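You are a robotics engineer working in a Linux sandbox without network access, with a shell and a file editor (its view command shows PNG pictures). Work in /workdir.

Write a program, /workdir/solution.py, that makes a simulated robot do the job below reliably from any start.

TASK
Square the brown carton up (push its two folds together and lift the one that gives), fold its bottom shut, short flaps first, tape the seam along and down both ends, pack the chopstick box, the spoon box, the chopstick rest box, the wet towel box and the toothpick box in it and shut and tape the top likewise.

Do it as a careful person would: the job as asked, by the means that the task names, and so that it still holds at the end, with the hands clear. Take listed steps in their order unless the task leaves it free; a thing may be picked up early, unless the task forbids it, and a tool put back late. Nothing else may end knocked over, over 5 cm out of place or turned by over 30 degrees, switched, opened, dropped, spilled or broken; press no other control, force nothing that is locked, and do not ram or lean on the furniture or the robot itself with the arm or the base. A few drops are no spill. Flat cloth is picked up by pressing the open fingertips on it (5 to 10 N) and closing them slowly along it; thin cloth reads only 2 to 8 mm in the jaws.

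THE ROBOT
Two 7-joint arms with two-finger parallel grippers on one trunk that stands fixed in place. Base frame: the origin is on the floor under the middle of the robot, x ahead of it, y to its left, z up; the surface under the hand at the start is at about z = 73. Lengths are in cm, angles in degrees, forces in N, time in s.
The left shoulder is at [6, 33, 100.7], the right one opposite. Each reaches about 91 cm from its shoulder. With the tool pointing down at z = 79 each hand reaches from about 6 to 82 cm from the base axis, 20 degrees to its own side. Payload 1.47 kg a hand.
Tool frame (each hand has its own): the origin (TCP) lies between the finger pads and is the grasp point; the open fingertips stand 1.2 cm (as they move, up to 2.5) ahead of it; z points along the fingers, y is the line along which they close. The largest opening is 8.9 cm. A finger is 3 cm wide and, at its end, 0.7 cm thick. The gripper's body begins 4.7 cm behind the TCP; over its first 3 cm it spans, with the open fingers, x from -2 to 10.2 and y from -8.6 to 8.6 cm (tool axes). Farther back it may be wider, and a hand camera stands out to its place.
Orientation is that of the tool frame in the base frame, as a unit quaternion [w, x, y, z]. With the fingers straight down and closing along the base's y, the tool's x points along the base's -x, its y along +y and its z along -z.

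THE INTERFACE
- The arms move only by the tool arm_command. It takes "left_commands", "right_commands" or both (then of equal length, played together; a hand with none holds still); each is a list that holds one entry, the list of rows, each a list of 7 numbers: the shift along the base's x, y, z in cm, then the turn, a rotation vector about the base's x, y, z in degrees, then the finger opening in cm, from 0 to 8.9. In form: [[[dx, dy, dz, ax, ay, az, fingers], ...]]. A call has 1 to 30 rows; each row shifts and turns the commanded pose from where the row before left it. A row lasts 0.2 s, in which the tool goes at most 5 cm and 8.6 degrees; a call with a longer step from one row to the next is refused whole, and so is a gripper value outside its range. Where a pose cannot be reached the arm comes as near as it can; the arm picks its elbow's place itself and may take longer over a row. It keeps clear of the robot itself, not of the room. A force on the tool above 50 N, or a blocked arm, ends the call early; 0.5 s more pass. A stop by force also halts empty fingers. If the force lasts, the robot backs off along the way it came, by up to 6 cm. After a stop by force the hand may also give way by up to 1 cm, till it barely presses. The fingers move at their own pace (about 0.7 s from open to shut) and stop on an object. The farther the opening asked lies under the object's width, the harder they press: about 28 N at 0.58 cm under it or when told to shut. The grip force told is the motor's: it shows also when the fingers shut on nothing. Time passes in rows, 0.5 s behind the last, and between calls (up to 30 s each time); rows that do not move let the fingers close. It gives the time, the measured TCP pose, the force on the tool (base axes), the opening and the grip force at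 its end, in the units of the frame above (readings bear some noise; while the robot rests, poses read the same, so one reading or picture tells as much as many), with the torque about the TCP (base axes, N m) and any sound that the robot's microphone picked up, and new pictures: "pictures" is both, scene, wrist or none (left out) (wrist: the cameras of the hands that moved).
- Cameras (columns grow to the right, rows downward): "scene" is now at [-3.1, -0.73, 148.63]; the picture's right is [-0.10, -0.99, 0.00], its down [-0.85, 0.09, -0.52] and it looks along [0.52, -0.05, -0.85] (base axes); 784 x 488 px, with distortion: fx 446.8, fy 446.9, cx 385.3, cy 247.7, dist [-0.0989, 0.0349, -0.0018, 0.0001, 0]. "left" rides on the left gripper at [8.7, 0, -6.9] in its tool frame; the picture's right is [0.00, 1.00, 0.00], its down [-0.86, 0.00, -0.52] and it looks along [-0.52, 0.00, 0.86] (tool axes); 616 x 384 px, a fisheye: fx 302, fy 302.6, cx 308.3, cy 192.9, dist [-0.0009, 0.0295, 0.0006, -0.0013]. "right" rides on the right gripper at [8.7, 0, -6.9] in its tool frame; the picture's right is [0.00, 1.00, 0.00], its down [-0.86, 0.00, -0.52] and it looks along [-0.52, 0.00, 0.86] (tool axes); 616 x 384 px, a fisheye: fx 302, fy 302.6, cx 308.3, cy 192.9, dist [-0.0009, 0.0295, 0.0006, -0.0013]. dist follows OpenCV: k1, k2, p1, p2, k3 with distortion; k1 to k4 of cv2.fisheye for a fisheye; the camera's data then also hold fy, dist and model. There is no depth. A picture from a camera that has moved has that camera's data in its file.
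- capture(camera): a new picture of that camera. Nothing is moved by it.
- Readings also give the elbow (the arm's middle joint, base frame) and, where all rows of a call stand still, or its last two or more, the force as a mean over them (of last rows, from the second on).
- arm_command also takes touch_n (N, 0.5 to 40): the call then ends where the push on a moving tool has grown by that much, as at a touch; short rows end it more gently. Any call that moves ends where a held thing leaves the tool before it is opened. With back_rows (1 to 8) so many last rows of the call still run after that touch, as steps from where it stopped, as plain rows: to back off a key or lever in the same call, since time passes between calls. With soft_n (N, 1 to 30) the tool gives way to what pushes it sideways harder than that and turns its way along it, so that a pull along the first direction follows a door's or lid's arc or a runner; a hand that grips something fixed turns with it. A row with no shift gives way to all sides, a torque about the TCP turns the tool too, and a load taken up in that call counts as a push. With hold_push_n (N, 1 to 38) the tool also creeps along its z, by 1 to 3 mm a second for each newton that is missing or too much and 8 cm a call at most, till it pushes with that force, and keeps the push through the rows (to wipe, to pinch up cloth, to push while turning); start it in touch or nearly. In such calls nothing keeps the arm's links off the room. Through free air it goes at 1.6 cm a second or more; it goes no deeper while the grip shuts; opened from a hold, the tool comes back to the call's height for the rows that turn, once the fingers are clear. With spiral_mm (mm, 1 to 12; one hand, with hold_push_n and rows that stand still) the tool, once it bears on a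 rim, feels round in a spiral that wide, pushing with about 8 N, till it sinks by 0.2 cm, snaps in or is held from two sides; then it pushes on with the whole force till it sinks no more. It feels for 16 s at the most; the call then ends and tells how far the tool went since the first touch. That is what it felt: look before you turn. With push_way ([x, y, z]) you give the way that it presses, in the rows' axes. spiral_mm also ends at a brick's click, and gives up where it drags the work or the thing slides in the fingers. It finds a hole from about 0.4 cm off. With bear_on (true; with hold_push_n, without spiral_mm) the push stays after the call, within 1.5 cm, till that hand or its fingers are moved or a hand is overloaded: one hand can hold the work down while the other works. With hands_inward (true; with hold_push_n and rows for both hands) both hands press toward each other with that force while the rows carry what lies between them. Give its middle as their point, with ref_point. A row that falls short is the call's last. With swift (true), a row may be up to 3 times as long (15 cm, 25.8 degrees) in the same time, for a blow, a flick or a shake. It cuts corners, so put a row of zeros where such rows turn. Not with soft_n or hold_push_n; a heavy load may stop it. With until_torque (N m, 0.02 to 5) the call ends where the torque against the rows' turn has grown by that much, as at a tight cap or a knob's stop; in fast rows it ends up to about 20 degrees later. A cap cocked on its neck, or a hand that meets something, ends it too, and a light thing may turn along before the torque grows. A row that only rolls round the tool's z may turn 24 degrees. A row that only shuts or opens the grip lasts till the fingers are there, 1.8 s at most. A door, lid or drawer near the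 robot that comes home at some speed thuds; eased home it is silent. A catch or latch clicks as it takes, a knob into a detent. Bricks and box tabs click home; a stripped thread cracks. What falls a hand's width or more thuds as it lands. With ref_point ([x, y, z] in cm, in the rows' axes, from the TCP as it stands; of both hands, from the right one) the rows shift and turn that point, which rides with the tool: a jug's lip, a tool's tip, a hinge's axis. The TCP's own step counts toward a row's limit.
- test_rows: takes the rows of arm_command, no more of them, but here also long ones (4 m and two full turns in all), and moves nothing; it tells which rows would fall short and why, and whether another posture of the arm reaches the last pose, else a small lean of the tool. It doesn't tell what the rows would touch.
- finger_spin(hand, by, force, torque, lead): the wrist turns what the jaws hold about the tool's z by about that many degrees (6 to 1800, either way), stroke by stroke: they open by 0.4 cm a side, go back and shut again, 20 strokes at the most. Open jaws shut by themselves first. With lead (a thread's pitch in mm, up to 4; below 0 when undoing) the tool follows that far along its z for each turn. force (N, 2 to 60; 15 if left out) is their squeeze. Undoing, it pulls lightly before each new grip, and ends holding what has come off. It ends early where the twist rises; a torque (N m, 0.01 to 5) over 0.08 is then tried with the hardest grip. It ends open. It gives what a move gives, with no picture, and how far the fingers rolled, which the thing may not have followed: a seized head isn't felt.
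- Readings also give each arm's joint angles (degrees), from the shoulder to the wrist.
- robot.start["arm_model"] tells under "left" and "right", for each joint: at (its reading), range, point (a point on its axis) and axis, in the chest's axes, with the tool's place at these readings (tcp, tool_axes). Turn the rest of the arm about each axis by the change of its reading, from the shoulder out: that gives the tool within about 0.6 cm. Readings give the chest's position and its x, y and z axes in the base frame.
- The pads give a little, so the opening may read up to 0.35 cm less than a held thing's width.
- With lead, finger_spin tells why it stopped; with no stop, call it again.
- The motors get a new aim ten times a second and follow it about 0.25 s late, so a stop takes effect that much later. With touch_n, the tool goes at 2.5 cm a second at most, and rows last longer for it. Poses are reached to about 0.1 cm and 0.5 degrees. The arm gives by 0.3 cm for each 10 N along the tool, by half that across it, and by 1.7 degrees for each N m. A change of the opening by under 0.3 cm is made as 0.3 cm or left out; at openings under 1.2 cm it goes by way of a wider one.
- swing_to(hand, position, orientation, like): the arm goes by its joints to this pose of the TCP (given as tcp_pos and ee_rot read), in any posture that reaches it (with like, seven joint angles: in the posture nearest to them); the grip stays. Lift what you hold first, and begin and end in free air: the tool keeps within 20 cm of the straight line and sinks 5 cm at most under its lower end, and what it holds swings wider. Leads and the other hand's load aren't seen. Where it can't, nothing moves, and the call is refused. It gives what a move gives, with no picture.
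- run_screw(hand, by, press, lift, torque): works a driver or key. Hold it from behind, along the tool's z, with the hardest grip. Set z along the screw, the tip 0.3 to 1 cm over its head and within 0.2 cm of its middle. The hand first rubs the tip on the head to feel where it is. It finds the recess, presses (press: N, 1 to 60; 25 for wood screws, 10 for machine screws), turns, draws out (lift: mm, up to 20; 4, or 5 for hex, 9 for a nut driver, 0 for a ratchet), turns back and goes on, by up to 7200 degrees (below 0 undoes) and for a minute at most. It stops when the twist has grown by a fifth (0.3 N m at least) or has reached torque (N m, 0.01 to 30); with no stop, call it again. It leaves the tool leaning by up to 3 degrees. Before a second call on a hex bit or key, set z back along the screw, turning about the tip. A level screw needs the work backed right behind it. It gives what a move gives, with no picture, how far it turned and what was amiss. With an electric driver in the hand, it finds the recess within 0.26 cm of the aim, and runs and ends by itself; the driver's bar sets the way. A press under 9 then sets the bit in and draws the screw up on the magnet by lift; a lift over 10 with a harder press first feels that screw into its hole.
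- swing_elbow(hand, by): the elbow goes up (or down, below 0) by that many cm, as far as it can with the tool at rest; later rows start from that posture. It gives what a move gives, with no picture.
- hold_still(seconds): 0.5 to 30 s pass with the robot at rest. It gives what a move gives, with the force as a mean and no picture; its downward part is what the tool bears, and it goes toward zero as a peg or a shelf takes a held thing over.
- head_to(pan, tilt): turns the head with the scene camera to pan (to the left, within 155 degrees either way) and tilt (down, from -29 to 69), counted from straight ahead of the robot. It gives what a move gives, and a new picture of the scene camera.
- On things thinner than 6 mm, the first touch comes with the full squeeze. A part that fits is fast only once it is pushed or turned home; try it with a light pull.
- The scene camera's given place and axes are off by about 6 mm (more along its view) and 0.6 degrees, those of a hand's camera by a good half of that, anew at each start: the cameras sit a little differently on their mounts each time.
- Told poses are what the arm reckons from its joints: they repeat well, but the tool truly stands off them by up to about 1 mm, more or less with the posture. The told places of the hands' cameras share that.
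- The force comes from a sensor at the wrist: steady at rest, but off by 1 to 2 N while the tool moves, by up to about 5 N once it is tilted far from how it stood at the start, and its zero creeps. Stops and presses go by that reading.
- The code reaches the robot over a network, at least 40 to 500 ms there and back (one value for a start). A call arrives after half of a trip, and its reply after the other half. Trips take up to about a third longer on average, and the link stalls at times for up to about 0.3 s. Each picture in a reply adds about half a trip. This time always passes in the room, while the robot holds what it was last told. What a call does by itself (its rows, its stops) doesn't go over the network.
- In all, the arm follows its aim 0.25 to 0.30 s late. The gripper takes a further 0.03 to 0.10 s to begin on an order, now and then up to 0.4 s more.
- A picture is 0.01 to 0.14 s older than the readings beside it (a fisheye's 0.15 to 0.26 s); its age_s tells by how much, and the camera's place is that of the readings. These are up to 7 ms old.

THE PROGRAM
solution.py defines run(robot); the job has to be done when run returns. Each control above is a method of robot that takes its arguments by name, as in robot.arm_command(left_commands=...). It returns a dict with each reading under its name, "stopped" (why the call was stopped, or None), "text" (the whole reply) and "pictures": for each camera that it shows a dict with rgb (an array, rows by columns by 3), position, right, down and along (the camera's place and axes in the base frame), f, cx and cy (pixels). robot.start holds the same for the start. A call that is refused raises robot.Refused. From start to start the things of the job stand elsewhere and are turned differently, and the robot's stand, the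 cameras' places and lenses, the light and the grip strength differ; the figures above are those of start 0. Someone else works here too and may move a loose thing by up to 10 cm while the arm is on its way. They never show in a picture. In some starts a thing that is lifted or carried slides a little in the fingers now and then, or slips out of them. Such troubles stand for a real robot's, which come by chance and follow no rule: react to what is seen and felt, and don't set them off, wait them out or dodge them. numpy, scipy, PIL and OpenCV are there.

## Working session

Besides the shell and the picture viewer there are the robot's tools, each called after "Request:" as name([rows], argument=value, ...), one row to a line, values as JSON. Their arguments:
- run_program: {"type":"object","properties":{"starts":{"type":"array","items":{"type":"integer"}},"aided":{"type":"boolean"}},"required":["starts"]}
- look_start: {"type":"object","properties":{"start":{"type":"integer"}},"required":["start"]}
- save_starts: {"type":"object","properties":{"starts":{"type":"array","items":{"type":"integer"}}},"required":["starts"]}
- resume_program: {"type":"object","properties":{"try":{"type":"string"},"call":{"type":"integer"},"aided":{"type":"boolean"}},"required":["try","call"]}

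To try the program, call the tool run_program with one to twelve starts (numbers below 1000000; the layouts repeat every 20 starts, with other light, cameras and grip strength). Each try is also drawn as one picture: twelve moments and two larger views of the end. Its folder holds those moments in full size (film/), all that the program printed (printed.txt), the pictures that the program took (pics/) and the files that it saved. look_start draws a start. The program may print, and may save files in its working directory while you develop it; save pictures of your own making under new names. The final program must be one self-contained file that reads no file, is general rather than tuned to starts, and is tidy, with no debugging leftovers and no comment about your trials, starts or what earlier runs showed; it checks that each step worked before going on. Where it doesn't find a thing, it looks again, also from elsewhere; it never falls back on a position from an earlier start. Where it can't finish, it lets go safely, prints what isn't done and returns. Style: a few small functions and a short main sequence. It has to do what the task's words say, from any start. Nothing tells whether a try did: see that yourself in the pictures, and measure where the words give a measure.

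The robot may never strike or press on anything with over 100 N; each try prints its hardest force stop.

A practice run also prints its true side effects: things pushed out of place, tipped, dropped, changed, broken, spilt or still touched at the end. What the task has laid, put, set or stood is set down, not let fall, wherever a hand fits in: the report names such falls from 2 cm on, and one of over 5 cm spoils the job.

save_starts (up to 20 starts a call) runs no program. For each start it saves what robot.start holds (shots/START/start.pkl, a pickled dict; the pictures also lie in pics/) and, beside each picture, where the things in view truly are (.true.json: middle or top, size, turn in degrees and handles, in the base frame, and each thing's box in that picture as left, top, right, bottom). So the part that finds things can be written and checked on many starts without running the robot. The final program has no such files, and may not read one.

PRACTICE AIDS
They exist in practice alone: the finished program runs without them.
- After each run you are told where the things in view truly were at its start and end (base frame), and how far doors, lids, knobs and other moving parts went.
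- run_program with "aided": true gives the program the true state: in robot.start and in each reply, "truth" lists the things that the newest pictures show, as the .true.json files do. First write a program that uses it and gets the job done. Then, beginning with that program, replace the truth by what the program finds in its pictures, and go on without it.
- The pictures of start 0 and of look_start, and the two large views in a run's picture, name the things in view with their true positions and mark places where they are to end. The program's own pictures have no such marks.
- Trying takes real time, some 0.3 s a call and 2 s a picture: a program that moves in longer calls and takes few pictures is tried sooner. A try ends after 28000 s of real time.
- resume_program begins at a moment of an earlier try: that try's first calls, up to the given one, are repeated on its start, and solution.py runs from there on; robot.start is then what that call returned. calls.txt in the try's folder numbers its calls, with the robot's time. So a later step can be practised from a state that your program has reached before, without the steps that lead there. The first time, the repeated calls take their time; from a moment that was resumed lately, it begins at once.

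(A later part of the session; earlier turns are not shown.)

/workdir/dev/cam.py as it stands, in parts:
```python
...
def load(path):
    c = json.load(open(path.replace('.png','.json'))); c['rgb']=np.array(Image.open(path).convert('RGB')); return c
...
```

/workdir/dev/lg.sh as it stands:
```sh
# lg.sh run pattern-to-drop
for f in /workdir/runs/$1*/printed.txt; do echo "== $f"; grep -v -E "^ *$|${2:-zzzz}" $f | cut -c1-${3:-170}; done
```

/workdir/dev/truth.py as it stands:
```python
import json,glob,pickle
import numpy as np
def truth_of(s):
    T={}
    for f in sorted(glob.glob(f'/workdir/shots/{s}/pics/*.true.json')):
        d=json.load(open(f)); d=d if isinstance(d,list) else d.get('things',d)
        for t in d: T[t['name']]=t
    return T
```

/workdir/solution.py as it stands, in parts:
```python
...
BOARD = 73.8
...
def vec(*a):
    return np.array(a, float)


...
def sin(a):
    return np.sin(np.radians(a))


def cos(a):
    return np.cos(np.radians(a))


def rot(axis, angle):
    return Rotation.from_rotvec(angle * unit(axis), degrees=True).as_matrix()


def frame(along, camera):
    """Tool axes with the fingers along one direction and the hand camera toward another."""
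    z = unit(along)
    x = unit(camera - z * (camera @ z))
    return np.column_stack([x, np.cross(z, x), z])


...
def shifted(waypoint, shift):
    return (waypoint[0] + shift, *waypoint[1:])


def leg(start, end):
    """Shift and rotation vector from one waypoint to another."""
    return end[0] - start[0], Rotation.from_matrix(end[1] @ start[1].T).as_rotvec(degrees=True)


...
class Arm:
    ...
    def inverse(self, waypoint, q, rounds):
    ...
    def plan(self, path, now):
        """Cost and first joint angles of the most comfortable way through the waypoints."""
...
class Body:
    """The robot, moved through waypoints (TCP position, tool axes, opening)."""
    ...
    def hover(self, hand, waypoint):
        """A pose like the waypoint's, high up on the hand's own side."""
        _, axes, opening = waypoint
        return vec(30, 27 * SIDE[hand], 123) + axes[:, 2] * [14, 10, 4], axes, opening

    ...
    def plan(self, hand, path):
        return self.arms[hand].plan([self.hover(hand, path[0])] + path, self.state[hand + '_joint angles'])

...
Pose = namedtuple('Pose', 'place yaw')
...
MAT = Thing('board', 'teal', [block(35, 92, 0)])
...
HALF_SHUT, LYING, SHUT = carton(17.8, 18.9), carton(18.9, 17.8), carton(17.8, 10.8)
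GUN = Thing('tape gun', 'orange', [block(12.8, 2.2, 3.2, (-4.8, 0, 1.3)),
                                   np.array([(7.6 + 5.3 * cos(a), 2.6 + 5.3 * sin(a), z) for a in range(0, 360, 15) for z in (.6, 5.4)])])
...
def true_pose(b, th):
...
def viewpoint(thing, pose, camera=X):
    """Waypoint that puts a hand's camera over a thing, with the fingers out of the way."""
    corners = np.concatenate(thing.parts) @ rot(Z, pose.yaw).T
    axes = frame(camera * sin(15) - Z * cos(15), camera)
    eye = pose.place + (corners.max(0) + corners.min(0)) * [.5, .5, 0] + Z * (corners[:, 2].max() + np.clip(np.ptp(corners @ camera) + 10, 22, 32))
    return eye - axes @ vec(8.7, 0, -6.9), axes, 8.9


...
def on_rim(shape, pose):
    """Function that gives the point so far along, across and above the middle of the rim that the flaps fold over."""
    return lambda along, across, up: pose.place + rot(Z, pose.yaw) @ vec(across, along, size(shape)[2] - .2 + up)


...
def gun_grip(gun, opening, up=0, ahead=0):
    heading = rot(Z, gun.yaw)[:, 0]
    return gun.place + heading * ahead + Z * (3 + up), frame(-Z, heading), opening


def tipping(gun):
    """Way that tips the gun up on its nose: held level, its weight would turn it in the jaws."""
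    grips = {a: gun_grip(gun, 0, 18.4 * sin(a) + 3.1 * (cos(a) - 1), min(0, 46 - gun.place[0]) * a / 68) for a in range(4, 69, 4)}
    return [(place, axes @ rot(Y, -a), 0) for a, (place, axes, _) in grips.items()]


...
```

View /workdir/runs/034_start2/film.png

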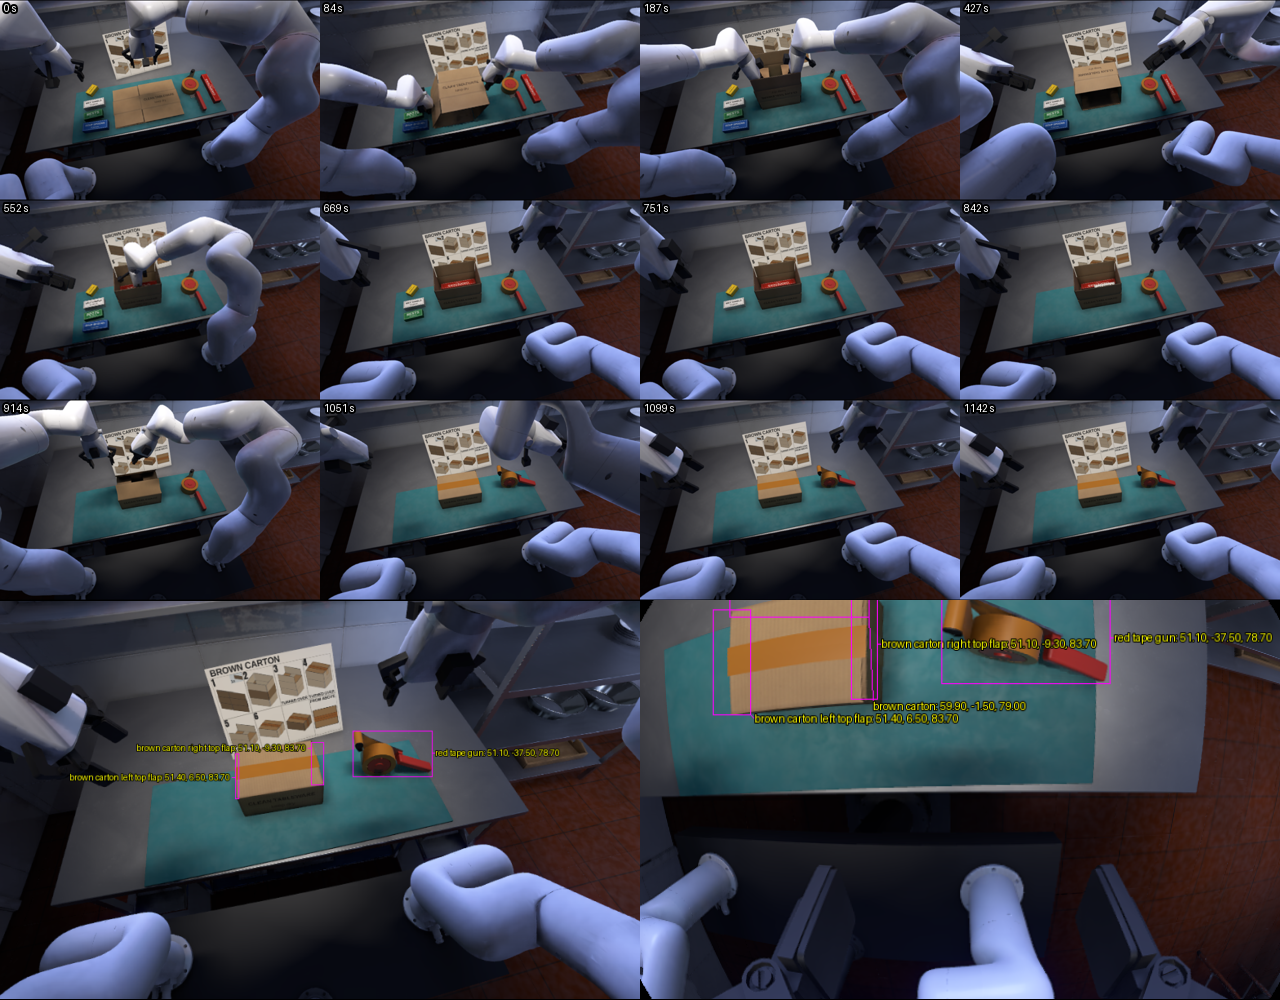

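```bash
cd /workdir; sh dev/lg.sh 034_start3 'both|squeeze|swing|board |press|find |survey carton|moved|angles|File|~~|\^\^' 170 | head -90
```

```text
== /workdir/runs/034_start3/printed.txt
    8 survey spoon box [37.2 27.8] -87.5 q 0.41 err [-0.1 -0.5 -0.5]
   16 survey spoon box [37.3 28.4] -88.0 q 0.41 err [ 0.   0.1 -1. ]
   16 mount left [3.  0.7 0.8] l[37.1 34.5 92.6]F[0 1 0]w8.9
   28 survey tape gun [ 46.  -35.2] 1.5 q 0.51 err [0.2 0.1 0.5]
   36 survey tape gun [ 45.8 -35.1] 1.5 q 0.51 err [-0.   0.2  0.5]
   36 mount right [ 0.6 -1.2  0.2] r[ 47.  -25.8  92.3]F[0 0 0]w8.9
   70 gap 42.83 l[46.5 20.3 76.4]F[0 2 0]w0.0 r[ 46.5 -22.5  76.5]F[0 0 0]w0.0
  104 STOP stopped in row 23 (right hand): the held thing left the tool; the commanded pose is now th
  104 held l[46.5 33.6 98.4]F[0 0 0]w0.0 r[46.7  1.8 87.7]F[-5 -5 14]w5.2
  115 STOP stopped in row 3 (right hand): the held thing left the tool; the commanded pose is now the
  157 down 0.24 l[53.1 15.1 88.8]F[ 0  3 -1]w3.0 r[ 53.3 -15.3  88.8]F[-1  0  0]w3.0
  280 survey tape gun [ 46.  -35.2] 2.5 q 0.45 err None
  291 grip 28.0 l[53.9  7.1 93.9]F[ 2  0 14]w8.4 r[ 46.8 -35.2  76.8]F[ 1 -1  0]w2.2
  295 gun [ 3.7 -1.7  0.2] 67 T [-0.08, -0.24, -0.1] F [0.3, -0.8, -0.5]
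  306 gun [ 3.7 -1.8  0.1] 89 T [-0.08, 0.1, -0.11] F [0.3, 0.6, -3.4]
  312 roll 0 [  0.6 -13.3  -0.2] rip l[53.9  7.2 93.8]F[ 1  1 14]w8.4 r[ 52.9 -21.9 107.6]F[ 0 -4 -2]w2.2
  323 roll 1 [ 0.5 -7.2  1. ] riprip l[53.9  7.2 93.8]F[ 2  0 13]w8.4 r[ 52.2  -3.7 112. ]F[1 0 4]w2.2
  325 roll 2 [ 0.4 -2.1  1. ] rip, rip l[53.9  7.2 93.8]F[ 1  0 13]w8.4 r[ 52.1   1.4 112. ]F[0 0 4]w2.2
  327 STOP stopped in row 3 (left hand): the held thing left the tool; the commanded pose is now the 
  334 roll 3 [0.1 4.  1.1] rip r[ 51.7  12.2 111. ]F[0 1 0]w2.2
  339 roll 4 [-0.1  9.7  1. ] riprip, rip r[ 51.2  23.7 107.6]F[0 1 3]w2.2
  358 corner rip l[52.3 -1.4 95. ]F[ 0  2 16]w0.0 r[ 50.8  28.6 104.6]F[ 0  7 -1]w2.2
  360 roll 5 [-0.4 12.7 -5.7] riprip l[52.3 -1.4 95. ]F[ 0  1 15]w0.0 r[50.8 28.6 98.9]F[ 0  6 -3]w2.2
  360 gun [ 3.7 -1.7  0.1] 90 T [0.7, 0.27, -0.2] F [0.1, 5.6, -2.6]
  385 gun down 0.05 r[ 46.  -35.2  76.8]F[-2  0 -1]w2.2
  426 down 0.51 l[53.2 15.  84.4]F[ 0  2 -1]w3.0 r[ 53.3 -15.5  84.3]F[-1  0  0]w2.9
  474 down -0.04 l[53.2 15.2 84.4]F[ 0  3 -2]w3.0 r[ 53.1 -15.2  84.4]F[-1 -1  1]w3.0
  496 survey chopstick box [ 62.1 -45.8] 1.0 q 0.72 err [11.9  0.3  0. ]
   AIDED
  504 grip r[ 50.1 -46.1  76.9]F[-1  0  0]w4.2
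  511 box chopstick box ([54.2, 0.8, 95.2], 88.0, 0) tcp [54.2  0.8 96.8] carton [53.1, 0.0, 74.6] -90.0
  515 set down 17.4 r[54.2  0.8 95.1]F[ 0  0 -2]w4.2
TROUBLE pack: the chopstick box does not go in
  543 survey chopstick box [ 50.5 -46.1] 1.5 q 0.79 err [0.2 0.1 0.5]
  551 grip r[ 50.4 -46.2  76.8]F[0 0 0]w4.2
  558 box chopstick box ([54.0, 0.4, 94.7], 88.0, 0) tcp [54.   0.6 96.8] carton [53.1, 0.0, 74.6] -90.0
  569 set down 0.46 r[54.   0.6 78.1]F[ 0  0 -2]w4.2
  577 pushed r[55.9  0.6 78.4]F[-2 -1  0]w0.0
  580 box chopstick box ([59.7, 0.1, 76.0], 90.0, 0) tcp [53.1  0.7 99.3] carton [53.3, 0.0, 74.6] -90.0
  604 survey spoon box [37.4 28. ] -87.0 q 0.34 err [ 0.1 -0.3  0. ]
  613 grip l[37.4 28.  77.8]F[ 0  0 -1]w5.0
  619 box spoon box ([52.6, 4.0, 95.6], -90.0, 0) tcp [52.5  3.8 97.8] carton [53.3, 0.0, 74.6] -90.0
  630 set down -0.14 l[52.5  3.8 78.5]F[ 0  0 -2]w5.0
  638 pushed l[51.3  3.8 78.4]F[0 0 0]w0.0
  642 box spoon box ([47.3, 4.1, 76.3], -90.0, 0) tcp [53.6  3.8 99.2] carton [53.3, 0.0, 74.6] -90.0
  662 survey chopstick rest box [45.2 28.1] -91.5 q 0.49 err [-0.1 -0.1 -0.5]
  672 grip l[45.2 28.3 77.3]F[0 0 0]w4.5
  678 box chopstick rest box ([53.6, -4.4, 95.3], -90.0, 0) tcp [53.5 -4.3 97.3] carton [53.3, 0.0, 74.6] -90.0
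  689 set down -0.14 l[53.5 -4.4 78. ]F[0 0 0]w4.5
  694 box chopstick rest box ([53.6, -4.5, 76.0], -90.0, 0) tcp [53.5 -4.2 99. ] carton [53.3, 0.0, 74.6] -90.0
  721 survey wet towel box [54.6 37.1] -83.5 q 0.46 err [-0.   0.1 -0.5]
  730 grip l[54.6 37.1 77.9]F[0 0 0]w4.9
  738 box wet towel box ([53.7, -4.0, 95.6], 91.0, 0) tcp [53.7 -3.9 97.9] carton [53.3, 0.0, 74.6] -90.0
  747 set down -0.1 l[53.7 -3.9 81.6]F[0 0 0]w4.9
  753 box wet towel box ([53.7, -4.0, 79.3], 90.0, 0) tcp [53.5 -3.8 98.9] carton [53.3, 0.0, 74.6] -90.0
  776 survey toothpick box [62.9 29.2] -89.5 q 0.18 err [-1.4  0.3 -8.5]
   AIDED
  785 grip l[64.4 27.5 77.5]F[0 0 0]w4.1
  791 box toothpick box ([53.9, 7.3, 95.4], 90.0, 0) tcp [53.8  5.8 97.5] carton None None
  802 set down -0.13 l[53.8  5.8 78.2]F[0 0 0]w4.1
  807 box toothpick box ([54.0, 7.2, 76.1], 90.0, 0) tcp [53.6  5.8 99.1] carton None None
  925 survey tape gun [ 46.  -35.1] 4.0 q 0.45 err None
  937 grip 27.7 l[53.4  6.  85.8]F[-2  0 16]w8.4 r[ 46.8 -35.1  76.8]F[-1 -1  0]w2.2
  942 gun [ 4.  -1.7  0.3] 64 T [-0.15, -0.32, -0.15] F [-0.6, -1.1, 1.8]
  952 gun [ 4.  -1.9  0.3] 87 T [-0.08, 0.15, -0.14] F [0.2, 0.8, -3.2]
  958 roll 0 [ -0.2 -13.9  -0.4] ripsnap, rip l[53.4  6.1 85.8]F[ 0  1 15]w8.4 r[ 52.8 -23.4  99.5]F[ 0 -5 -3]w2.2
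  968 roll 1 [-0.  -7.2  1. ] riprip l[53.4  6.1 85.8]F[ 0  0 14]w8.4 r[ 53.1  -4.9 103.8]F[0 0 4]w2.2
  970 roll 2 [ 0.1 -2.3  1. ] rip, rip l[53.4  6.1 85.8]F[ 0  0 14]w8.4 r[ 53.2   0.  103.8]F[0 0 4]w2.2
  972 STOP stopped in row 3 (left hand): the held thing left the tool; the commanded pose is now the 
  980 roll 3 [0.1 3.8 1. ] rip l[ 57.7  42.7 111.5]F[1 0 0]w0.0 r[ 53.4  10.9 102.8]F[ 0  1 -2]w2.2
  985 roll 4 [0.3 9.6 0.9] riprip, rip l[ 57.7  42.6 111.5]F[1 0 0]w0.0 r[53.6 22.5 99.3]F[0 0 3]w2.2
 1004 corner  l[53.4 -2.5 86.6]F[-2  3 14]w0.0 r[53.6 27.  96.7]F[0 6 3]w2.2
 1006 roll 5 [ 0.2 13.1 -2. ]  l[53.3 -2.5 86.6]F[-1  0 12]w0.0 r[53.  28.4 93.9]F[ 1 31 28]w2.6
 1030 gun down 0.2 r[ 45.9 -35.   77. ]F[-2  0 -1]w2.2
TROUBLE seal: the tape does not take
 1074 survey tape gun [ 47.1 -34.8] 5.5 q 0.46 err None
 1085 grip 27.8 l[53.8  6.  86.1]F[-1  0 18]w8.2 r[ 47.9 -34.8  76.8]F[ 0 -2  2]w2.2
 1090 gun [ 3.8 -1.8  0.1] 67 T [-0.14, -0.19, -0.16] F [0.1, -1.3, -1.0]
 1099 gun [ 3.7 -1.9  0.1] 89 T [-0.06, 0.14, -0.15] F [0.0, 0.9, -3.1]
 1105 roll 0 [ -0.1 -13.4   0.1] ripsnap, rip, rip l[53.9  6.  86.1]F[-1  1 18]w8.2 r[ 53.  -23.6  99.6]F[ 0 -2  0]w2.2
 1117 roll 1 [-0.1 -7.1  0.7] rip l[53.9  6.  86.1]F[ 0  0 17]w8.2 r[ 53.3  -5.2 103.6]F[0 0 5]w2.2
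 1119 roll 2 [-0.  -2.1  0.7] rip, rip l[53.9  6.  86.1]F[ 0  0 17]w8.2 r[ 53.4  -0.1 103.6]F[0 0 5]w2.2
 1121 STOP stopped in row 3 (left hand): the held thing left the tool; the commanded pose is now the 
 1128 roll 3 [0.1 3.8 0.7] rip, rip l[ 57.8  42.4 111.6]F[1 0 0]w0.0 r[ 53.5  10.7 102.6]F[0 0 1]w2.2
 1133 roll 4 [0.1 9.9 0.7] rip, rip l[ 57.8  42.4 111.6]F[1 0 0]w0.0 r[53.6 22.4 99.3]F[0 0 4]w2.2
 1151 corner rip l[53.4 -2.7 86.6]F[-3  3 13]w0.0 r[53.6 26.7 96.4]F[ 1  5 -1]w2.2
 1153 roll 5 [ 0.1 12.4 -6.1] riprip, snap, rip l[53.4 -2.7 86.6]F[-3  2 13]w0.0 r[53.7 26.7 90.8]F[ 0  4 -3]w2.2
 1153 gun [ 3.8 -1.7  0.1] 90 T [0.7, 0.14, -0.06] F [0.2, 4.5, -3.0]
 1178 gun down 0.3 r[ 47.1 -34.7  77.1]F[-2  0 -2]w2.2
```

```bash
cd /workdir; for s in 16 13 ; do sh dev/lg.sh 034_start$s 'both|squeeze|~~|\^\^|File' 170 | tail -32; done;  for s in 1/ 18 ; do sh dev/lg.sh 034_start$s 'both|squeeze|~~|\^\^|File' 170 | tail -18; done; tail -c 3500 runs/034_start1/printed.txt | head -c 1200
```

```text
== /workdir/runs/034_start16/printed.txt
    3 find board [39.8  1.2] 0 q 0.66 err None
    3 find spoon box [25.4 31.8] -90 q 0.51 err [0.8 1.  5. ]
    3 swing left inf None
TROUBLE calibrate: the left hand cannot reach its work
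    3 angles W - - - B - - - - T - - - - [39.1, 9.1, 74.0] -91.0 0
    6 find spoon box [25.4 31.8] -90 q 0.52 err [0.8 1.  5. ]
    6 swing left inf None
TROUBLE calibrate: the left hand cannot reach its work
    6 angles W - - - B - - - - T - - - - [39.1, 9.1, 74.0] -91.0 0
    8 find spoon box [25.4 31.8] -90 q 0.52 err [0.8 1.  5. ]
    8 swing left inf None
TROUBLE calibrate: the left hand cannot reach its work
    8 angles W - - - B - - - - T - - - - [39.1, 9.1, 74.0] -91.0 0
Traceback (most recent call last):
<run_path>.Trouble: the left hand cannot reach its work
   23 swing right 14.3 [ 25. -41. -11. 116.   7. 100. -71.]
   28 survey tape gun [ 41.1 -42.9] -0.5 q 0.49 err [0.6 0.1 0.5]
   36 survey tape gun [ 40.1 -43.1] 0.0 q 0.48 err [-0.4 -0.2  1. ]
   36 mount right [-1.2 -5.  -0.3] r[ 42.  -33.8  92.4]F[0 0 0]w8.9
   40 find carton [ 45.2 -10.8] 0 q 0.70 err [0.6 0.4 1. ]
   40 swing right 5.3 [ 10. -44.   3. 120.  -1.  89.  12.]
   45 survey carton [ 45.  -10.1] -1.5 q 0.46 err [ 0.3  1.1 -0.5]
   48 swing left 8.6 [  5. -38.   4. 112.   3. 106.   8.]
   50 swing right 7.9 [  7. -38.   4. 112.   2. 106.  12.]
TROUBLE square: something lies on the folds
   56 angles W 2.0 - 178.0 B 0.0 - 0.0 0.0 T 0.0 - 0.0 0.0 [44.8, -2.4, 74.0] -91.0 0
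   60 find carton [ 45.2 -10.8] 0 q 0.71 err [0.6 0.4 1. ]
   60 swing right 5.3 [ 10. -44.   3. 120.  -1.  89.  12.]
   65 survey carton [ 45.  -10.1] -1.5 q 0.46 err [ 0.3  1.1 -0.5]
   67 swing left 8.1 [  5. -38.   4. 112.   3. 106.   8.]
   68 swing right 7.9 [  7. -38.   4. 112.   2. 106.  12.]
TROUBLE square: something lies on the folds
   74 angles W 2.0 - 178.0 B 0.0 - 0.0 0.0 T 0.0 - 0.0 0.0 [44.8, -2.4, 74.0] -91.0 0
   78 find carton [ 45.2 -10.8] 0 q 0.71 err [0.6 0.4 1. ]
   78 swing right 5.3 [ 10. -44.   3. 120.  -1.  89.  12.]
   82 survey carton [ 45.  -10.1] -1.5 q 0.46 err [ 0.3  1.1 -0.5]
   84 swing left 8.1 [  5. -38.   4. 112.   3. 106.   8.]
   86 swing right 7.9 [  7. -38.   4. 112.   2. 106.  12.]
TROUBLE square: something lies on the folds
   92 angles W 2.0 - 178.0 B 0.0 - 0.0 0.0 T 0.0 - 0.0 0.0 [44.8, -2.4, 74.0] -91.0 0
Traceback (most recent call last):
<run_path>.Trouble: something lies on the folds
== /workdir/runs/034_start1/*/printed.txt
TROUBLE flip: the right hand cannot reach its work
  130 angles W - - - B - - - 0.0 T - - - - [64.8, 9.7, 74.0] -92.0 0
  133 find carton [65.1 11.5] -1.5 q 0.44 err [0.3 1.8 0.5]
  133 swing right inf None
TROUBLE flip: the right hand cannot reach its work
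  133 angles W - - - B - - - 0.0 T - - - - [64.8, 9.7, 74.0] -92.0 0
  135 find carton [65.1 11.5] -1.5 q 0.44 err [0.3 1.8 0.5]
  135 swing right inf None
TROUBLE flip: the right hand cannot reach its work
  135 angles W - - - B - - - 0.0 T - - - - [64.8, 9.7, 74.0] -92.0 0
Traceback (most recent call last):
<run_path>.Trouble: the right hand cannot reach its work
 hand cannot reach its work
  143 angles W - - - B - - - 0.0 T - - - - [66.0, 6.4, 74.0] -91.0 0
  146 find carton [67.4  6.9] -1.5 q 0.47 err [ 1.4  0.5 -0.5]
  146 swing right inf None
TROUBLE flip: the right hand cannot reach its work
  146 angles W - - - B - - - 0.0 T - - - - [66.0, 6.4, 74.0] -91.0 0
Traceback (most recent call last):
  File "solution.py", line 368, in g
    try: f(robot)
         ~^^^^^^^
  File "solution.py", line 809, in run
    attempt(body, flip, TUBE, tube, spot)
    ~~~~~~~^^^^^^^^^^^^^^^^^^^^^^^^^^^^^^
  File "solution.py", line 791, in attempt
    return step(body, *args)
  File "solution.py", line 516, in flip
    start = measure(body, shape, around)
  File "solution.py", line 421, in measure
    body.prepare('right', [viewpoint(shape, pose)])
    ~~~~~~~~~~~~^^^^^^^^^^^^^^^^^^^^^^^^^^^^^^^^^^^
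  File "solution.py", line 169, in prepare
    raise Trouble(f'the {hand} hand cannot reach its work')
<run_path>.Trouble: the right hand cannot reach its work

                                                                                                                                                                                                         grep: /workdir/runs/034_start1/*/printed.txt: No such file or directory
```

```bash
cd /workdir; sh dev/lg.sh 034_start0 'both|squeeze|swing|board |press|find |~~|\^\^|File' 170 | tail -32; sh dev/lg.sh 034_start6 'both|squeeze|swing|board |find |~~|\^\^|File' 170 | tail -50
```

```text
  399 gun down 0.04 r[ 40.  -29.8  76.8]F[ 1  0 -2]w2.2
   AIDED
  410 survey carton [48.1  0.6] -0.5 q 0.35 err [ 0.4  0.6 -0.5]
  439 down -0.24 l[48.6 15.3 83.6]F[0 0 0]w3.0 r[ 48.5 -15.2  83.6]F[ 1 -1  1]w3.0
  453 survey carton [48.8  0.7] -1.0 q 0.39 err [ 0.1  0.8 -1. ]
  483 down -0.19 l[48.6 15.3 84.2]F[ 0  1 -1]w3.0 r[ 48.6 -15.2  84.3]F[ 1 -2  2]w2.9
  497 survey carton [48.9 -0.5] 0.0 q 0.28 err [ 0.4 -0.5  0. ]
  505 survey chopstick box [ 47.2 -44.3] -13.5 q 0.52 err [-0.1  0.2  0.5]
  513 grip r[ 47.3 -44.3  77. ]F[1 0 0]w4.2
  520 box chopstick box ([50.0, -0.4, 95.2], -90.0, 0) tcp [50.  -0.5 96.8] carton None None
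      moved chopstick box [50.0, -0.4, 95.2] [49.9, -0.3, 76.0] -90.0 0
  532 set down -0.02 r[49.9 -0.4 77.7]F[ 0  0 -2]w4.2
      moved chopstick box [49.9, -0.3, 76.0] [55.6, -0.3, 76.0] -89.0 0
  540 pushed r[51.9 -0.5 78.4]F[-2  0  0]w0.0
  544 box chopstick box ([55.6, -0.3, 76.0], -89.0, 0) tcp [49.  -0.5 99.3] carton [49.2, -0.1, 74.6] -89.0
  556 survey carton [49.6  0.7] 0.5 q 0.27 err [ 0.4  0.9 -0.5]
  570 survey spoon box [32.4 33.6] -88.0 q 0.69 err [0.1 0.  0. ]
  580 grip l[32.4 33.6 77.8]F[ 0 -1 -1]w5.0
  586 box spoon box ([48.5, 4.9, 95.6], -89.0, 0) tcp [48.5  4.9 97.8] carton [49.2, -0.1, 74.6] -89.0
  590 set down 17.56 l[48.5  4.9 96.2]F[ 1 -1 -3]w5.0
TROUBLE pack: the spoon box does not go in
      moved spoon box [48.5, 4.9, 94.0] [32.4, 33.6, 75.6] -88.0 0
  599 angles W 90.3 - 89.7 B 89.9 - 90.1 90.1 T 0.6 1.4 - 1.2 [57.9, 0.0, 79.0] -89.0 90
  604 SHORT [ 30.  27. 119.] 3.224663593686145 0.34373496824650723 [-17.9, -13.2, 21.1, 97.4, -175.2, -94.7, 94.9]
raceback (most recent call last):
    try: f(robot)
    attempt(body, pack, box, slot, spot, board)
    body.retire(*HANDS)
    self.move({h: [shifted(self.aim[h], Z * np.clip(108 - self.aim[h][0][2], 0, 30)), self.hover(h, self.aim[h])] for h in hands})
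    self.check_arrival(ways)
    raise Trouble(f'the {hand} hand fell short of its aim')
<run_path>.Trouble: the left hand fell short of its aim
   99 angles W 61.5 - 118.5 B 0.0 0.0 0.1 0.0 T 0.0 - 0.1 0.0 [49.9, 22.9, 74.0] -91.0 0
  119 STOP stopped in row 13 (right hand): the held thing left the tool; the commanded pose is now th
  122 held l[47.9 48.8 98.6]F[ 0  0 -1]w0.0 r[47.2 17.2 87.7]F[-1 -5  9]w5.1
  133 STOP stopped in row 3 (right hand): the held thing left the tool; the commanded pose is now the
  140 angles W 93.0 - 87.0 B 0.0 0.0 - 0.0 T - - - 0.0 [49.9, 17.4, 74.0] -91.0 0
  147 survey carton [50.2 18.8] -1.5 q 0.38 err [ 0.3  1.4 -0.5]
  180 down -0.11 l[51.4 21.  88.4]F[-2  2 -1]w3.0 r[55.2 -9.3 88.7]F[ 1 -4  0]w3.0
  196 survey carton [53.2  5.1] 7.199999999999999 q 0.27 err [-0.1 -0.6  0.2]
  214 angles W 91.1 91.1 88.9 B 98.6 96.8 -1.7 0.0 T 0.0 0.0 - - [44.7, 3.9, 87.4] -83.0 90
  227 angles W 90.5 90.5 89.5 B 96.3 96.5 -1.4 0.0 T 0.0 - - 1.3 [44.5, 3.8, 87.4] -82.0 90
  234 press right 16 [14.7  1.2]
  245 angles W 90.8 90.8 89.2 B 85.4 87.4 39.8 0.0 T 0.0 0.0 - - [44.4, 3.8, 87.4] -83.0 90
  255 press right 16 [15.4  1.5]
  264 angles W 89.9 89.9 90.1 B 86.3 86.4 37.2 39.5 T 0.0 - - 1.8 [44.5, 4.1, 87.4] -83.0 90
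  274 survey carton [53.8  4.5] 7.199999999999999 q 0.35 err [ 0.6 -0.6  0.2]
  292 press left 22 [18.5  2. ]
  292 angles W 90.0 90.0 90.0 B 90.0 90.0 90.3 90.3 T 0.0 - 0.0 - [44.7, 4.1, 87.4] -83.0 90
  297 survey carton [53.8  5.8] 7.199999999999999 q 0.30 err [0.3 0.6 0.2]
  306 survey tape gun [ 45.4 -19.7] 0.0 q 0.42 err None
  318 grip 20.9 l[53.3 11.  94.3]F[-1  0 17]w8.6 r[ 46.2 -19.7  76.8]F[0 1 0]w2.2
  322 gun [ 3.9 -1.7  0. ] 66 T [-0.21, -0.11, -0.1] F [-0.2, -0.9, 0.2]
  325 SHORT [ 56.6 -16.4 114.8] 14.125121606678595 179.41751747630738 [5.2, 62.1, 29.1, 22.3, 6.4, 163.7, 34.8]
  330 SHORT [ 45.4 -19.7  96.6] 11.59801613050257 163.4436662524971 [55.0, -48.3, 15.8, 181.2, -87.0, 75.7, -42.3]
TROUBLE seal: the right hand fell short of its aim
  330 angles W 90.0 90.0 - B 90.0 90.0 90.3 90.3 T 0.0 - -0.0 - [44.8, 4.2, 87.4] -83.0 90
  332 STOP stopped in row 3 (left hand): the held thing left the tool; the commanded pose is now the 
  346 survey carton [53.7  4.7] 7.199999999999999 q 0.34 err [ 0.5 -0.5  0.2]
  360 press left 22 [18.9  2. ]
  360 angles W 90.0 90.0 90.0 B 90.0 90.0 90.3 90.3 T 0.0 - -0.8 - [44.9, 4.2, 87.4] -83.0 90
  366 survey carton [53.9  5.8] 6.699999999999999 q 0.35 err [ 0.4  0.5 -0.3]
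  376 survey tape gun [ 59.  -31.1] -9.5 q 0.17 err None
TROUBLE seal: something is in the way of the handle
  382 angles W 89.9 89.9 90.1 B 89.6 89.6 88.3 86.0 T 0.0 - - 2.5 [45.0, 4.3, 87.4] -83.0 90
  384 STOP stopped in row 4 (left hand): the held thing left the tool; the commanded pose is now the 
  393 survey carton [54.   4.8] 6.699999999999999 q 0.34 err [ 0.5 -0.6 -0.3]
  408 press left 22 [19.7  2. ]
  408 angles W 90.0 90.0 90.0 B 90.0 90.0 90.3 90.3 T 0.0 - -1.2 - [45.1, 4.3, 87.4] -83.0 90
  413 survey carton [54.2  5.9] 6.199999999999999 q 0.35 err [ 0.4  0.4 -0.8]
  423 survey tape gun [ 59.1 -31.1] -9.5 q 0.17 err None
TROUBLE seal: something is in the way of the handle
  429 angles W 89.9 89.9 90.1 B 89.6 89.6 88.4 85.9 T 0.0 - - 2.3 [45.1, 4.4, 87.4] -84.0 90
  430 STOP stopped in row 4 (left hand): the held thing left the tool; the commanded pose is now the 
Traceback (most recent call last):
<run_path>.Trouble: something is in the way of the handle
```

View /workdir/runs/034_start3/film.png

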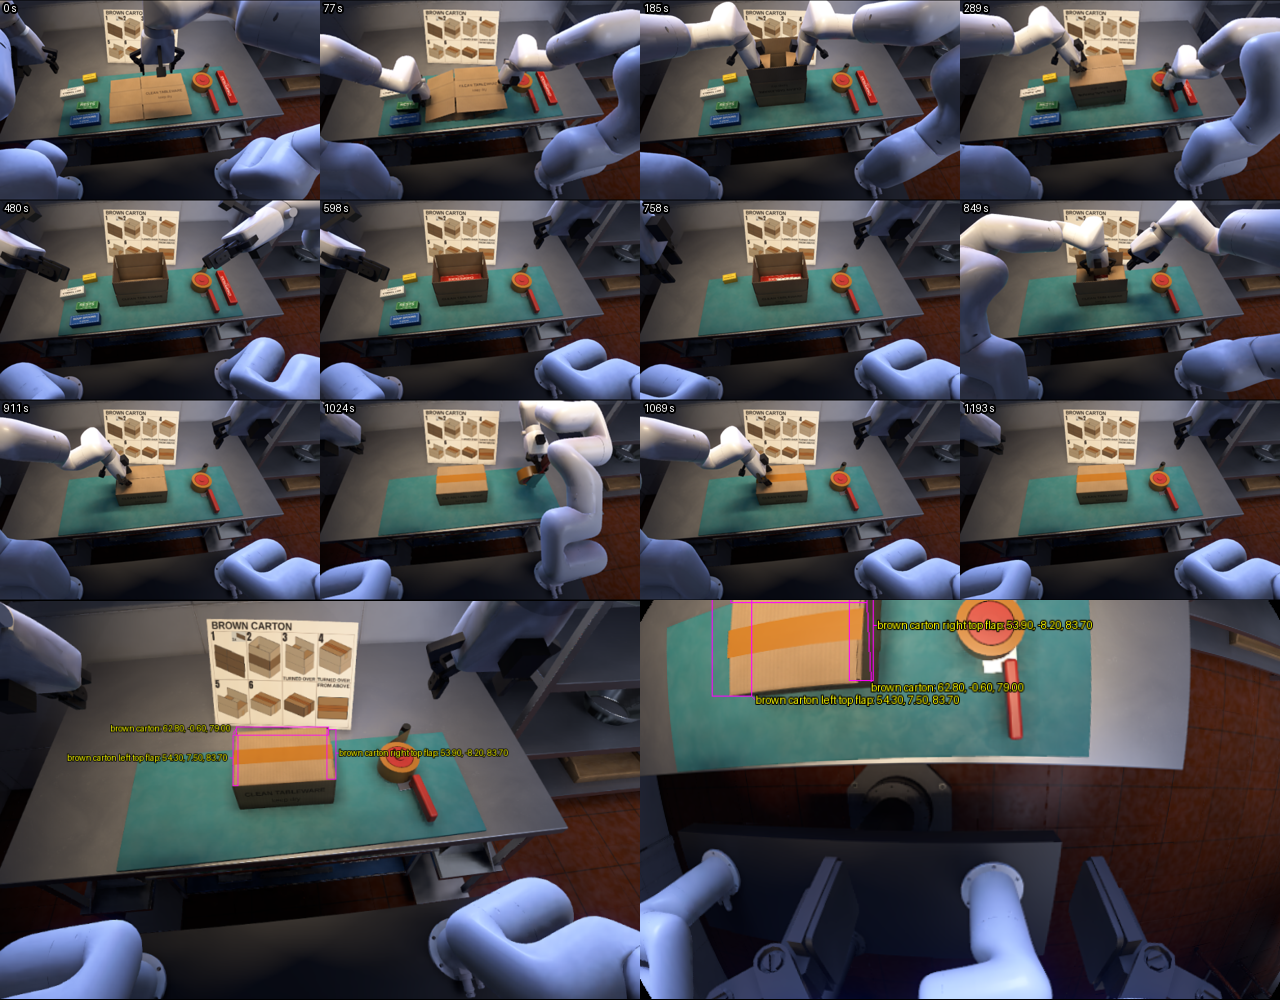

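```bash
cd /workdir; grep -n "swing right" runs/034_start6/printed.txt | tail -8; grep -n "swing right" runs/034_start2/printed.txt | sed -n 10,16p;  awk 'NR>=158 && NR<=168' runs/034_start6/calls.txt | cut -c1-300; cat dev/dry.py; cat dev/vt.py; cat dev/show.py; ls runs/034_start3 | head -80 | tr '\n' ' '; python - <<'E'
import pickle
s=pickle.load(open('/workdir/shots/0/start.pkl','rb'))
print(s['arm_model']['right']['range'])
E
```

```text
60:  292 swing right 7.4 [ 35. -45.  -9. 120. -13.  91.  26.]
63:  301 swing right 11.9 [ 10. -44.   3. 121.  -1.  89.  12.]
73:  339 swing right 8.5 [ 35. -45.  -9. 120. -13.  91.  26.]
78:  360 swing right 7.4 [ 35. -45.  -9. 120. -13.  91.  26.]
81:  370 swing right 10.5 [  6. -45.   5. 121.   1.  89.  10.]
87:  387 swing right 8.2 [ 23. -44.  -3. 120.  -8.  90.  19.]
92:  408 swing right 7.6 [ 23. -44.  -3. 120.  -8.  90.  19.]
95:  417 swing right 10.4 [  6. -45.   5. 121.   1.  89.  10.]
59:  270 swing right 10.7 [  1. -45.   7. 120.   3.  89.   7.]
84:  383 swing right 6.3 [ 10. -44.   3. 120.  -1.  89.  12.]
88:  398 swing right 16.8 [ 58. -77. -34. 151.   4.  41. -89.]
94:  427 swing right 6.7 [ 17. -44.  -0. 120.  -5.  89.  16.]
97:  440 swing right 17.2 [ 58. -77. -34. 150.   5.  41. -90.]
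102:  469 swing right 7.1 [ 20. -44.  -2. 120.  -6.  90.  18.]
105:  478 swing right 6.5 [ -8. -46.  12. 120.   8.  90.   2.]
158 332.0 s arm_command
159 338.9 s arm_command
160 339.1 s capture
161 341.4 s swing_to
162 344.5 s arm_command
163 345.6 s hold_still
164 345.9 s capture
165 349.4 s arm_command
166 350.4 s swing_to
167 352.9 s arm_command
168 355.0 s arm_command
exec(open('/workdir/solution.py').read())
import pickle
st=pickle.load(open('/workdir/shots/0/start.pkl','rb'))
class R: start=st
b=Body(R())
def sw(h,path):
    c,q=b.plan(h,[b.hover(h,path[0])]+path); print(h[0],np.round(c),None if q is None else q.round(),end='  ')
b.prepare=sw; b.move=lambda *a,**k:False; brief=lambda *a:0; angles=brief
import sys,time,pickle; sys.path.insert(0,'/workdir/dev')
from truth import truth_of
exec(open('/workdir/dev/base.py').read()+open('/workdir/dev/see.py').read())
np.set_printoptions(precision=1,suppress=True,linewidth=200)
def true_pose(T,th):
    n={'board':'teal prep board','carton':'brown carton','tape gun':'red tape gun'}.get(th.name,th.name)
    if n not in T: return None
    t=T[n]; c=vec(*t['centre'][:2],BOARD); y=t['yaw']
    if th is MAT: return Pose(c,y+90)
    if th is FLAT: return Pose(c+rot(Z,y+90)@vec(0,-8.8,0),y+90)
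    if th is GUN: return Pose(c+rot(Z,y)@vec(-4.1,-1.7,0),y)
    return Pose(c,y)
def err(p,t,sym=180): return np.r_[(p.place-t.place)[:2],(p.yaw-t.yaw+sym/2)%sym-sym/2]
if __name__=='__main__':
  for s in map(int,sys.argv[1:]):
    st=pickle.load(open(f'/workdir/shots/{s}/start.pkl','rb')); P=st['pictures']; T=truth_of(s); t0=time.time()
    mat,q=match([P['scene']],MAT,Pose(vec(50,0,BOARD),0),25,np.arange(-6,7,3),1); mat,q=refine([P['scene']],MAT,mat)
    print(s,'mat',err(mat,true_pose(T,MAT)),round(q,2))
    for th in [FLAT,GUN]+BOXES:
        t=true_pose(T,th)
        if t is None: continue
        p,q0=match([P['scene']],th,mat,48 if th is not FLAT else 20,np.arange(-90,90,6) if any(th is x for x in BOXES) else np.arange(-30,31,5),.6); p,q=refine([P['scene']],th,p)
        o='  %-18s %-18s %.2f %.2f'%(th.name,err(p,t),q0,q)
        for h in HANDS:
            uv=pixels(P[h],t.place+np.concatenate(th.parts)@rot(Z,t.yaw).T)
            if ((uv>0)&(uv<[616,384])).all(1).mean()>.6: r,q=refine([P[h]],th,p); o+=' | %s %-18s %.2f'%(h[0],err(r,t),q)
        print(o)
    print(round(time.time()-t0,1))
exec(open('/workdir/dev/vt.py').read().split("if __name__")[0])
from PIL import Image
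def view(pic,th,poses,size=240):
    pts=pixels(pic,poses[0].place+np.concatenate(th.parts)@rot(Z,poses[0].yaw).T); c=(pts.max(0)+pts.min(0))/2; r=np.ptp(pts,axis=0).max()*.75; k=size/2/r
    M=np.float32([[k,0,size/2-k*c[0]],[0,k,size/2-k*c[1]]])
    sh=(tint(pic,th.colour)+1-tint(pic,'teal'))/2
    out=[cv2.warpAffine(pic['rgb'],M,(size,size),flags=cv2.INTER_CUBIC),cv2.cvtColor(cv2.warpAffine(np.uint8(sh*255),M,(size,size)),cv2.COLOR_GRAY2RGB)]
    for p,col in zip(poses,((0,255,0),(255,0,255))):
        for part in th.parts:
            P=p.place+part@rot(Z,p.yaw).T; P=np.concatenate([P[:,None]*t+P[None]*(1-t) for t in np.linspace(0,1,9)]).reshape(-1,3)
            h=cv2.convexHull(pixels(pic,P)@M[:,:2].T+M[:,2]); cv2.polylines(out[1],[np.int32(h*16)],True,col,1,cv2.LINE_AA,4)
    return np.vstack(out)
def sheet(ims,cols=6):
    ims=ims+[ims[0]*0]*(-len(ims)%cols); Image.fromarray(np.vstack([np.hstack(ims[i:i+cols]) for i in range(0,len(ims),cols)])).save('/workdir/v/a.png')
if __name__=='__main__':
    ims=[]
    for s,cam,th in ((1,'left',BOXES[2]),(1,'left',BOXES[3]),(1,'left',BOXES[4]),(1,'scene',BOXES[3]),(4,'scene',BOXES[4]),(4,'left',BOXES[4]),(0,'right',GUN),(6,'right',GUN),(0,'scene',GUN),(0,'left',FLAT),(6,'right',FLAT),(4,'scene',FLAT)):
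        pic=pickle.load(open(f'/workdir/shots/{s}/start.pkl','rb'))['pictures'][cam]; t=true_pose(truth_of(s),th)
        ims.append(view(pic,th,[t,refine([pic],th,t)[0]]))
    sheet(ims)
calls.txt film film.png look001.pkl look002.pkl look003.pkl look004.pkl look005.pkl look006.pkl look007.pkl look008.pkl look009.pkl look010.pkl look011.pkl look012.pkl look013.pkl look014.pkl look015.pkl look016.pkl look017.pkl look018.pkl look019.pkl look020.pkl look021.pkl look022.pkl look023.pkl look024.pkl look025.pkl look026.pkl look027.pkl look028.pkl look029.pkl look030.pkl look031.pkl look032.pkl look033.pkl look034.pkl look035.pkl look036.pkl look037.pkl look038.pkl look039.pkl look040.pkl look041.pkl look042.pkl look043.pkl look044.pkl look045.pkl look046.pkl look047.pkl look048.pkl look049.pkl look050.pkl look051.pkl look052.pkl look053.pkl look054.pkl look055.pkl look056.pkl look057.pkl look058.pkl look059.pkl look060.pkl look061.pkl look062.pkl pics printed.txt solution.py [[-175.0, 175.0], [-116.0, 118.0], [-175.0, 175.0], [-3.0, 181.0], [-175.0, 175.0], [-95.0, 178.0], [-175.0, 175.0]]
```

```bash
cd /workdir; cat > dev/k1.py <<'E'
import sys,pickle; sys.path.insert(0,'/workdir/dev')
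from truth import truth_of
exec(open('/workdir/solution.py').read())
def follow(arm,q,way,last,every=3,show=True):
    q=np.array([q],float); out=[]
    for w in way:
        d,r=leg(last,w); n=int(np.ceil(max(.1,np.linalg.norm(d)/4.5,np.linalg.norm(r)/8)))
        for k in range(1,n+1):
            p=(last[0]+d*k/n,Rotation.from_rotvec(r*k/n,degrees=True).as_matrix()@last[1],0); q0=q
            q,ok=arm.inverse(p,q,12); out.append((q[0],ok[0],np.abs(q-q0).max()))
            if show and (k==n or k%every==0 or not ok[0]): print('   ',p[0],q[0].round(),ok[0],round(np.abs(q-q0).max()))
        last=w
    return q[0],last,out
def layout(s):
    st=pickle.load(open(f'/workdir/shots/{s}/start.pkl','rb')); T=truth_of(s)
    class R: start=st
    b=Body(R()); b.state['truth']=[dict(t,name=n) for n,t in T.items()]
    board=true_pose(b,MAT); gun=true_pose(b,GUN) or Pose(board.place+vec(-4.3,-31.2,0),0)
    place = np.clip(vec(53, 0, BOARD), board.place - [7, 6, 0], board.place + [5, 5, 0])
    return b,board,gun,Pose(place, max(0, 1.2 * place[1]))
if __name__=='__main__':
  for s in map(int,sys.argv[1:]):
    b,board,gun,pose=layout(s); arm=b.arms['right']; print(s,board,gun,pose)
    c,q=b.plan('right',[viewpoint(GUN, gun), gun_grip(gun, 6), tipping(gun)[-1]])
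    q,last,_=follow(arm,q,[viewpoint(GUN,gun),gun_grip(gun,6),*tipping(gun)[3::4],tipping(gun)[-1]],b.hover('right',viewpoint(GUN,gun)),99)
    aside=vec(45, pose.place[1] - 32, 110); rim, along = on_rim(HALF_SHUT, pose), rot(Z, pose.yaw)[:, 1]
    def roller(place, up, tilt=0):
        down, behind = -Z * cos(tilt) - along * sin(tilt), Z * sin(tilt) - along * cos(tilt)
        return rim(place, 0, up) - down * 18.25 + behind * 3.35, frame(np.cross(behind, down), down), 0
    turning = [(aside, rot(Z, 90) @ rot(Y, 70) @ frame(-Z, X), 0), (aside, rot(Z, -25) @ frame(X, -Z), 0), roller(-19, 4)]
    follow(arm,q,[shifted(last,Z*15),*turning,roller(-14,-6,-25),roller(0,1,15),roller(14,-6,60)],last,2)
E
python dev/k1.py 6 2
```

```text
6 Pose(place=array([49.8, 11.5, 73.8]), yaw=0.0) Pose(place=array([ 45.4, -19.7,  73.8]), yaw=0.0) Pose(place=array([53. ,  5.5, 73.8]), yaw=np.float64(6.6))
    [ 39.6 -17.1 102.3] [  7. -33.  19. 141.   5.  57.  22.] True 7
    [ 45.4 -19.7  76.8] [  0.  13.  18. 140.  -8.  28.  25.] True 9
    [ 45.4 -19.7  81.8] [ -3.  15.  20. 124.  -0.  57.  17.] True 14
    [ 45.4 -19.7  86.1] [ -3.  23.  20. 106.   1.  83.  17.] True 13
    [ 45.4 -19.7  89.4] [ -2.  35.  19.  87.   3. 106.  18.] True 8
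    [ 45.4 -19.7  91.6] [ -1.  49.  19.  68.   5. 126.  21.] True 10
    [ 45.4 -19.7  91.9] [ -0.  53.  19.  63.   6. 131.  22.] True 5
    [ 45.4 -19.7  99.4] [  0.  50.  20.  56.  10. 141.  26.] True 5
    [ 45.4 -19.7 106.9] [  2.  53.  20.  39.  16. 154.  34.] True 10
    [ 45.3 -20.8 107.4] [  8.  55.  21.  34.  -2. 161.  16.] False 17
    [ 45.3 -21.4 107.7] [ 19.  58.   3.  26. -10. 165.  -8.] False 24
    [ 45.3 -22.  107.9] [ 20.  53.   7.  34. -22. 161. -17.] True 11
    [ 45.2 -23.1 108.5] [ 21.  41.  14.  56. -34. 150. -26.] True 10
    [ 45.1 -24.2 109. ] [ 20.  31.  19.  73. -43. 141. -34.] True 9
    [ 45.1 -25.4 109.5] [ 18.  20.  23.  90. -49. 130. -42.] True 8
    [ 45.  -26.5 110. ] [ 16.   8.  26. 106. -54. 118. -49.] True 8
    [ 45.  -26.5 110. ] [ 17.  -2.  27. 120. -61. 106. -52.] True 7
    [ 45.  -26.5 110. ] [ 18. -13.  27. 134. -68.  93. -54.] True 7
    [ 45.  -26.5 110. ] [ 19. -25.  24. 147. -77.  79. -55.] True 7
    [ 45.  -26.5 110. ] [ 21. -36.  18. 158. -92.  65. -54.] True 8
    [ 45.  -26.5 110. ] [  21.  -42.   14.  163. -102.   57.  -52.] True 10
    [ 50.3 -21.6 112.4] [  21.  -34.    5.  154. -124.   43.  -44.] True 11
    [ 55.6 -16.7 114.8] [  26.  -24.   -4.  140. -149.   31.  -29.] True 13
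    [ 55.7 -17.9 108.2] [  30.  -19.   -8.  147. -156.   41.   -9.] True 10
    [ 55.8 -19.1 101.6] [  32.  -12.  -12.  152. -162.   52.   11.] True 10
    [ 55.  -11.6 104.6] [  36.  -11.   -4.  146. -146.   51.  -10.] True 11
    [ 54.1  -4.2 107.6] [  40.   -7.    2.  138. -133.   52.  -31.] True 11
    [ 53.3   3.3 110.5] [  43.   -2.    7.  128. -122.   54.  -52.] True 10
    [ 52.8   7.  112. ] [  45.    2.    9.  122. -117.   56.  -63.] True 10
    [ 52.   14.5 108.1] [  49.   16.   12.  112. -115.   64.  -76.] True 7
    [ 51.1  22.1 104.3] [  55.   30.   14.   97. -114.   70.  -91.] True 8
    [ 50.2  29.7 100.5] [  60.   46.   14.   78. -113.   73. -109.] True 10
    [49.8 33.4 98.5] [  63.   56.   14.   65. -113.   74. -119.] True 13
2 Pose(place=array([44.6, -5.2, 73.8]), yaw=1.0) Pose(place=array([ 40.3, -36.4,  73.8]), yaw=0) Pose(place=array([49.6, -0.2, 73.8]), yaw=0)
    [ 34.5 -33.8 102.3] [ -1. -53.  -1. 153.  -0.  65.  -1.] True 6
    [ 40.3 -36.4  76.8] [ -1.   2.  -5. 155.   0.  23.  -6.] True 11
    [ 40.3 -36.4  81.8] [ -0.   3.  -5. 139.  -1.  54.  -4.] True 15
    [ 40.3 -36.4  86.1] [ -0.  11.  -4. 122.  -2.  79.  -4.] True 12
    [ 40.3 -36.4  89.4] [  0.  22.  -4. 106.  -2. 101.  -4.] True 7
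    [ 40.3 -36.4  91.6] [  0.  34.  -4.  91.  -2. 119.  -5.] True 9
    [ 40.3 -36.4  91.9] [  0.  37.  -4.  88.  -3. 124.  -5.] True 4
    [ 40.3 -36.4  99.4] [  0.  32.  -4.  82.  -3. 133.  -6.] True 5
    [ 40.3 -36.4 106.9] [  0.  30.  -4.  73.  -4. 145.  -7.] True 6
    [ 41.1 -35.7 107.4] [  4.  30.   1.  73. -16. 144. -16.] True 6
    [ 41.9 -35.  107.9] [  7.  27.   7.  77. -27. 141. -25.] True 5
    [ 42.7 -34.3 108.5] [ 10.  23.  11.  85. -36. 136. -32.] True 4
    [ 43.4 -33.6 109. ] [ 12.  17.  15.  93. -44. 129. -39.] True 5
    [ 44.2 -32.9 109.5] [ 13.   9.  19. 104. -50. 121. -46.] True 5
    [ 45.  -32.2 110. ] [ 14.   1.  21. 114. -56. 110. -53.] True 6
    [ 45.  -32.2 110. ] [ 15. -10.  21. 128. -63.  98. -55.] True 7
    [ 45.  -32.2 110. ] [ 16. -21.  20. 141. -71.  85. -56.] True 7
    [ 45.  -32.2 110. ] [ 18. -33.  16. 154. -83.  72. -56.] True 7
    [ 45.  -32.2 110. ] [  18.  -44.    9.  164. -101.   57.  -55.] True 10
    [ 45.  -32.2 110. ] [  18.  -49.    4.  167. -113.   50.  -52.] True 12
    [ 47.3 -27.4 112.4] [  21.  -46.   -2.  161. -125.   40.  -49.] True 6
    [ 49.6 -22.6 114.8] [  27.  -41.   -8.  153. -138.   32.  -43.] True 7
    [ 49.6 -23.7 108.2] [  33.  -38.  -14.  161. -148.   42.  -22.] True 11
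    [ 49.6 -24.9 101.6] [  37.  -30.  -21.  166. -157.   54.    0.] True 11
    [ 49.6 -17.5 104.6] [  42.  -26.  -10.  160. -138.   55.  -18.] True 9
    [ 49.6 -10.  107.6] [  46.  -19.   -2.  150. -124.   58.  -37.] True 9
    [ 49.6  -2.5 110.5] [  49.  -11.    4.  139. -114.   61.  -55.] True 9
    [ 49.6   1.3 112. ] [  50.   -7.    6.  132. -111.   63.  -64.] True 9
    [ 49.6   8.9 108.1] [  53.    9.   10.  121. -109.   70.  -76.] True 8
    [ 49.6  16.5 104.3] [  57.   24.   11.  106. -108.   76.  -89.] True 8
    [ 49.6  24.1 100.5] [  61.   40.   12.   88. -108.   79. -105.] True 10
    [49.6 27.9 98.5] [  64.   49.   12.   77. -108.   80. -115.] True 12
```

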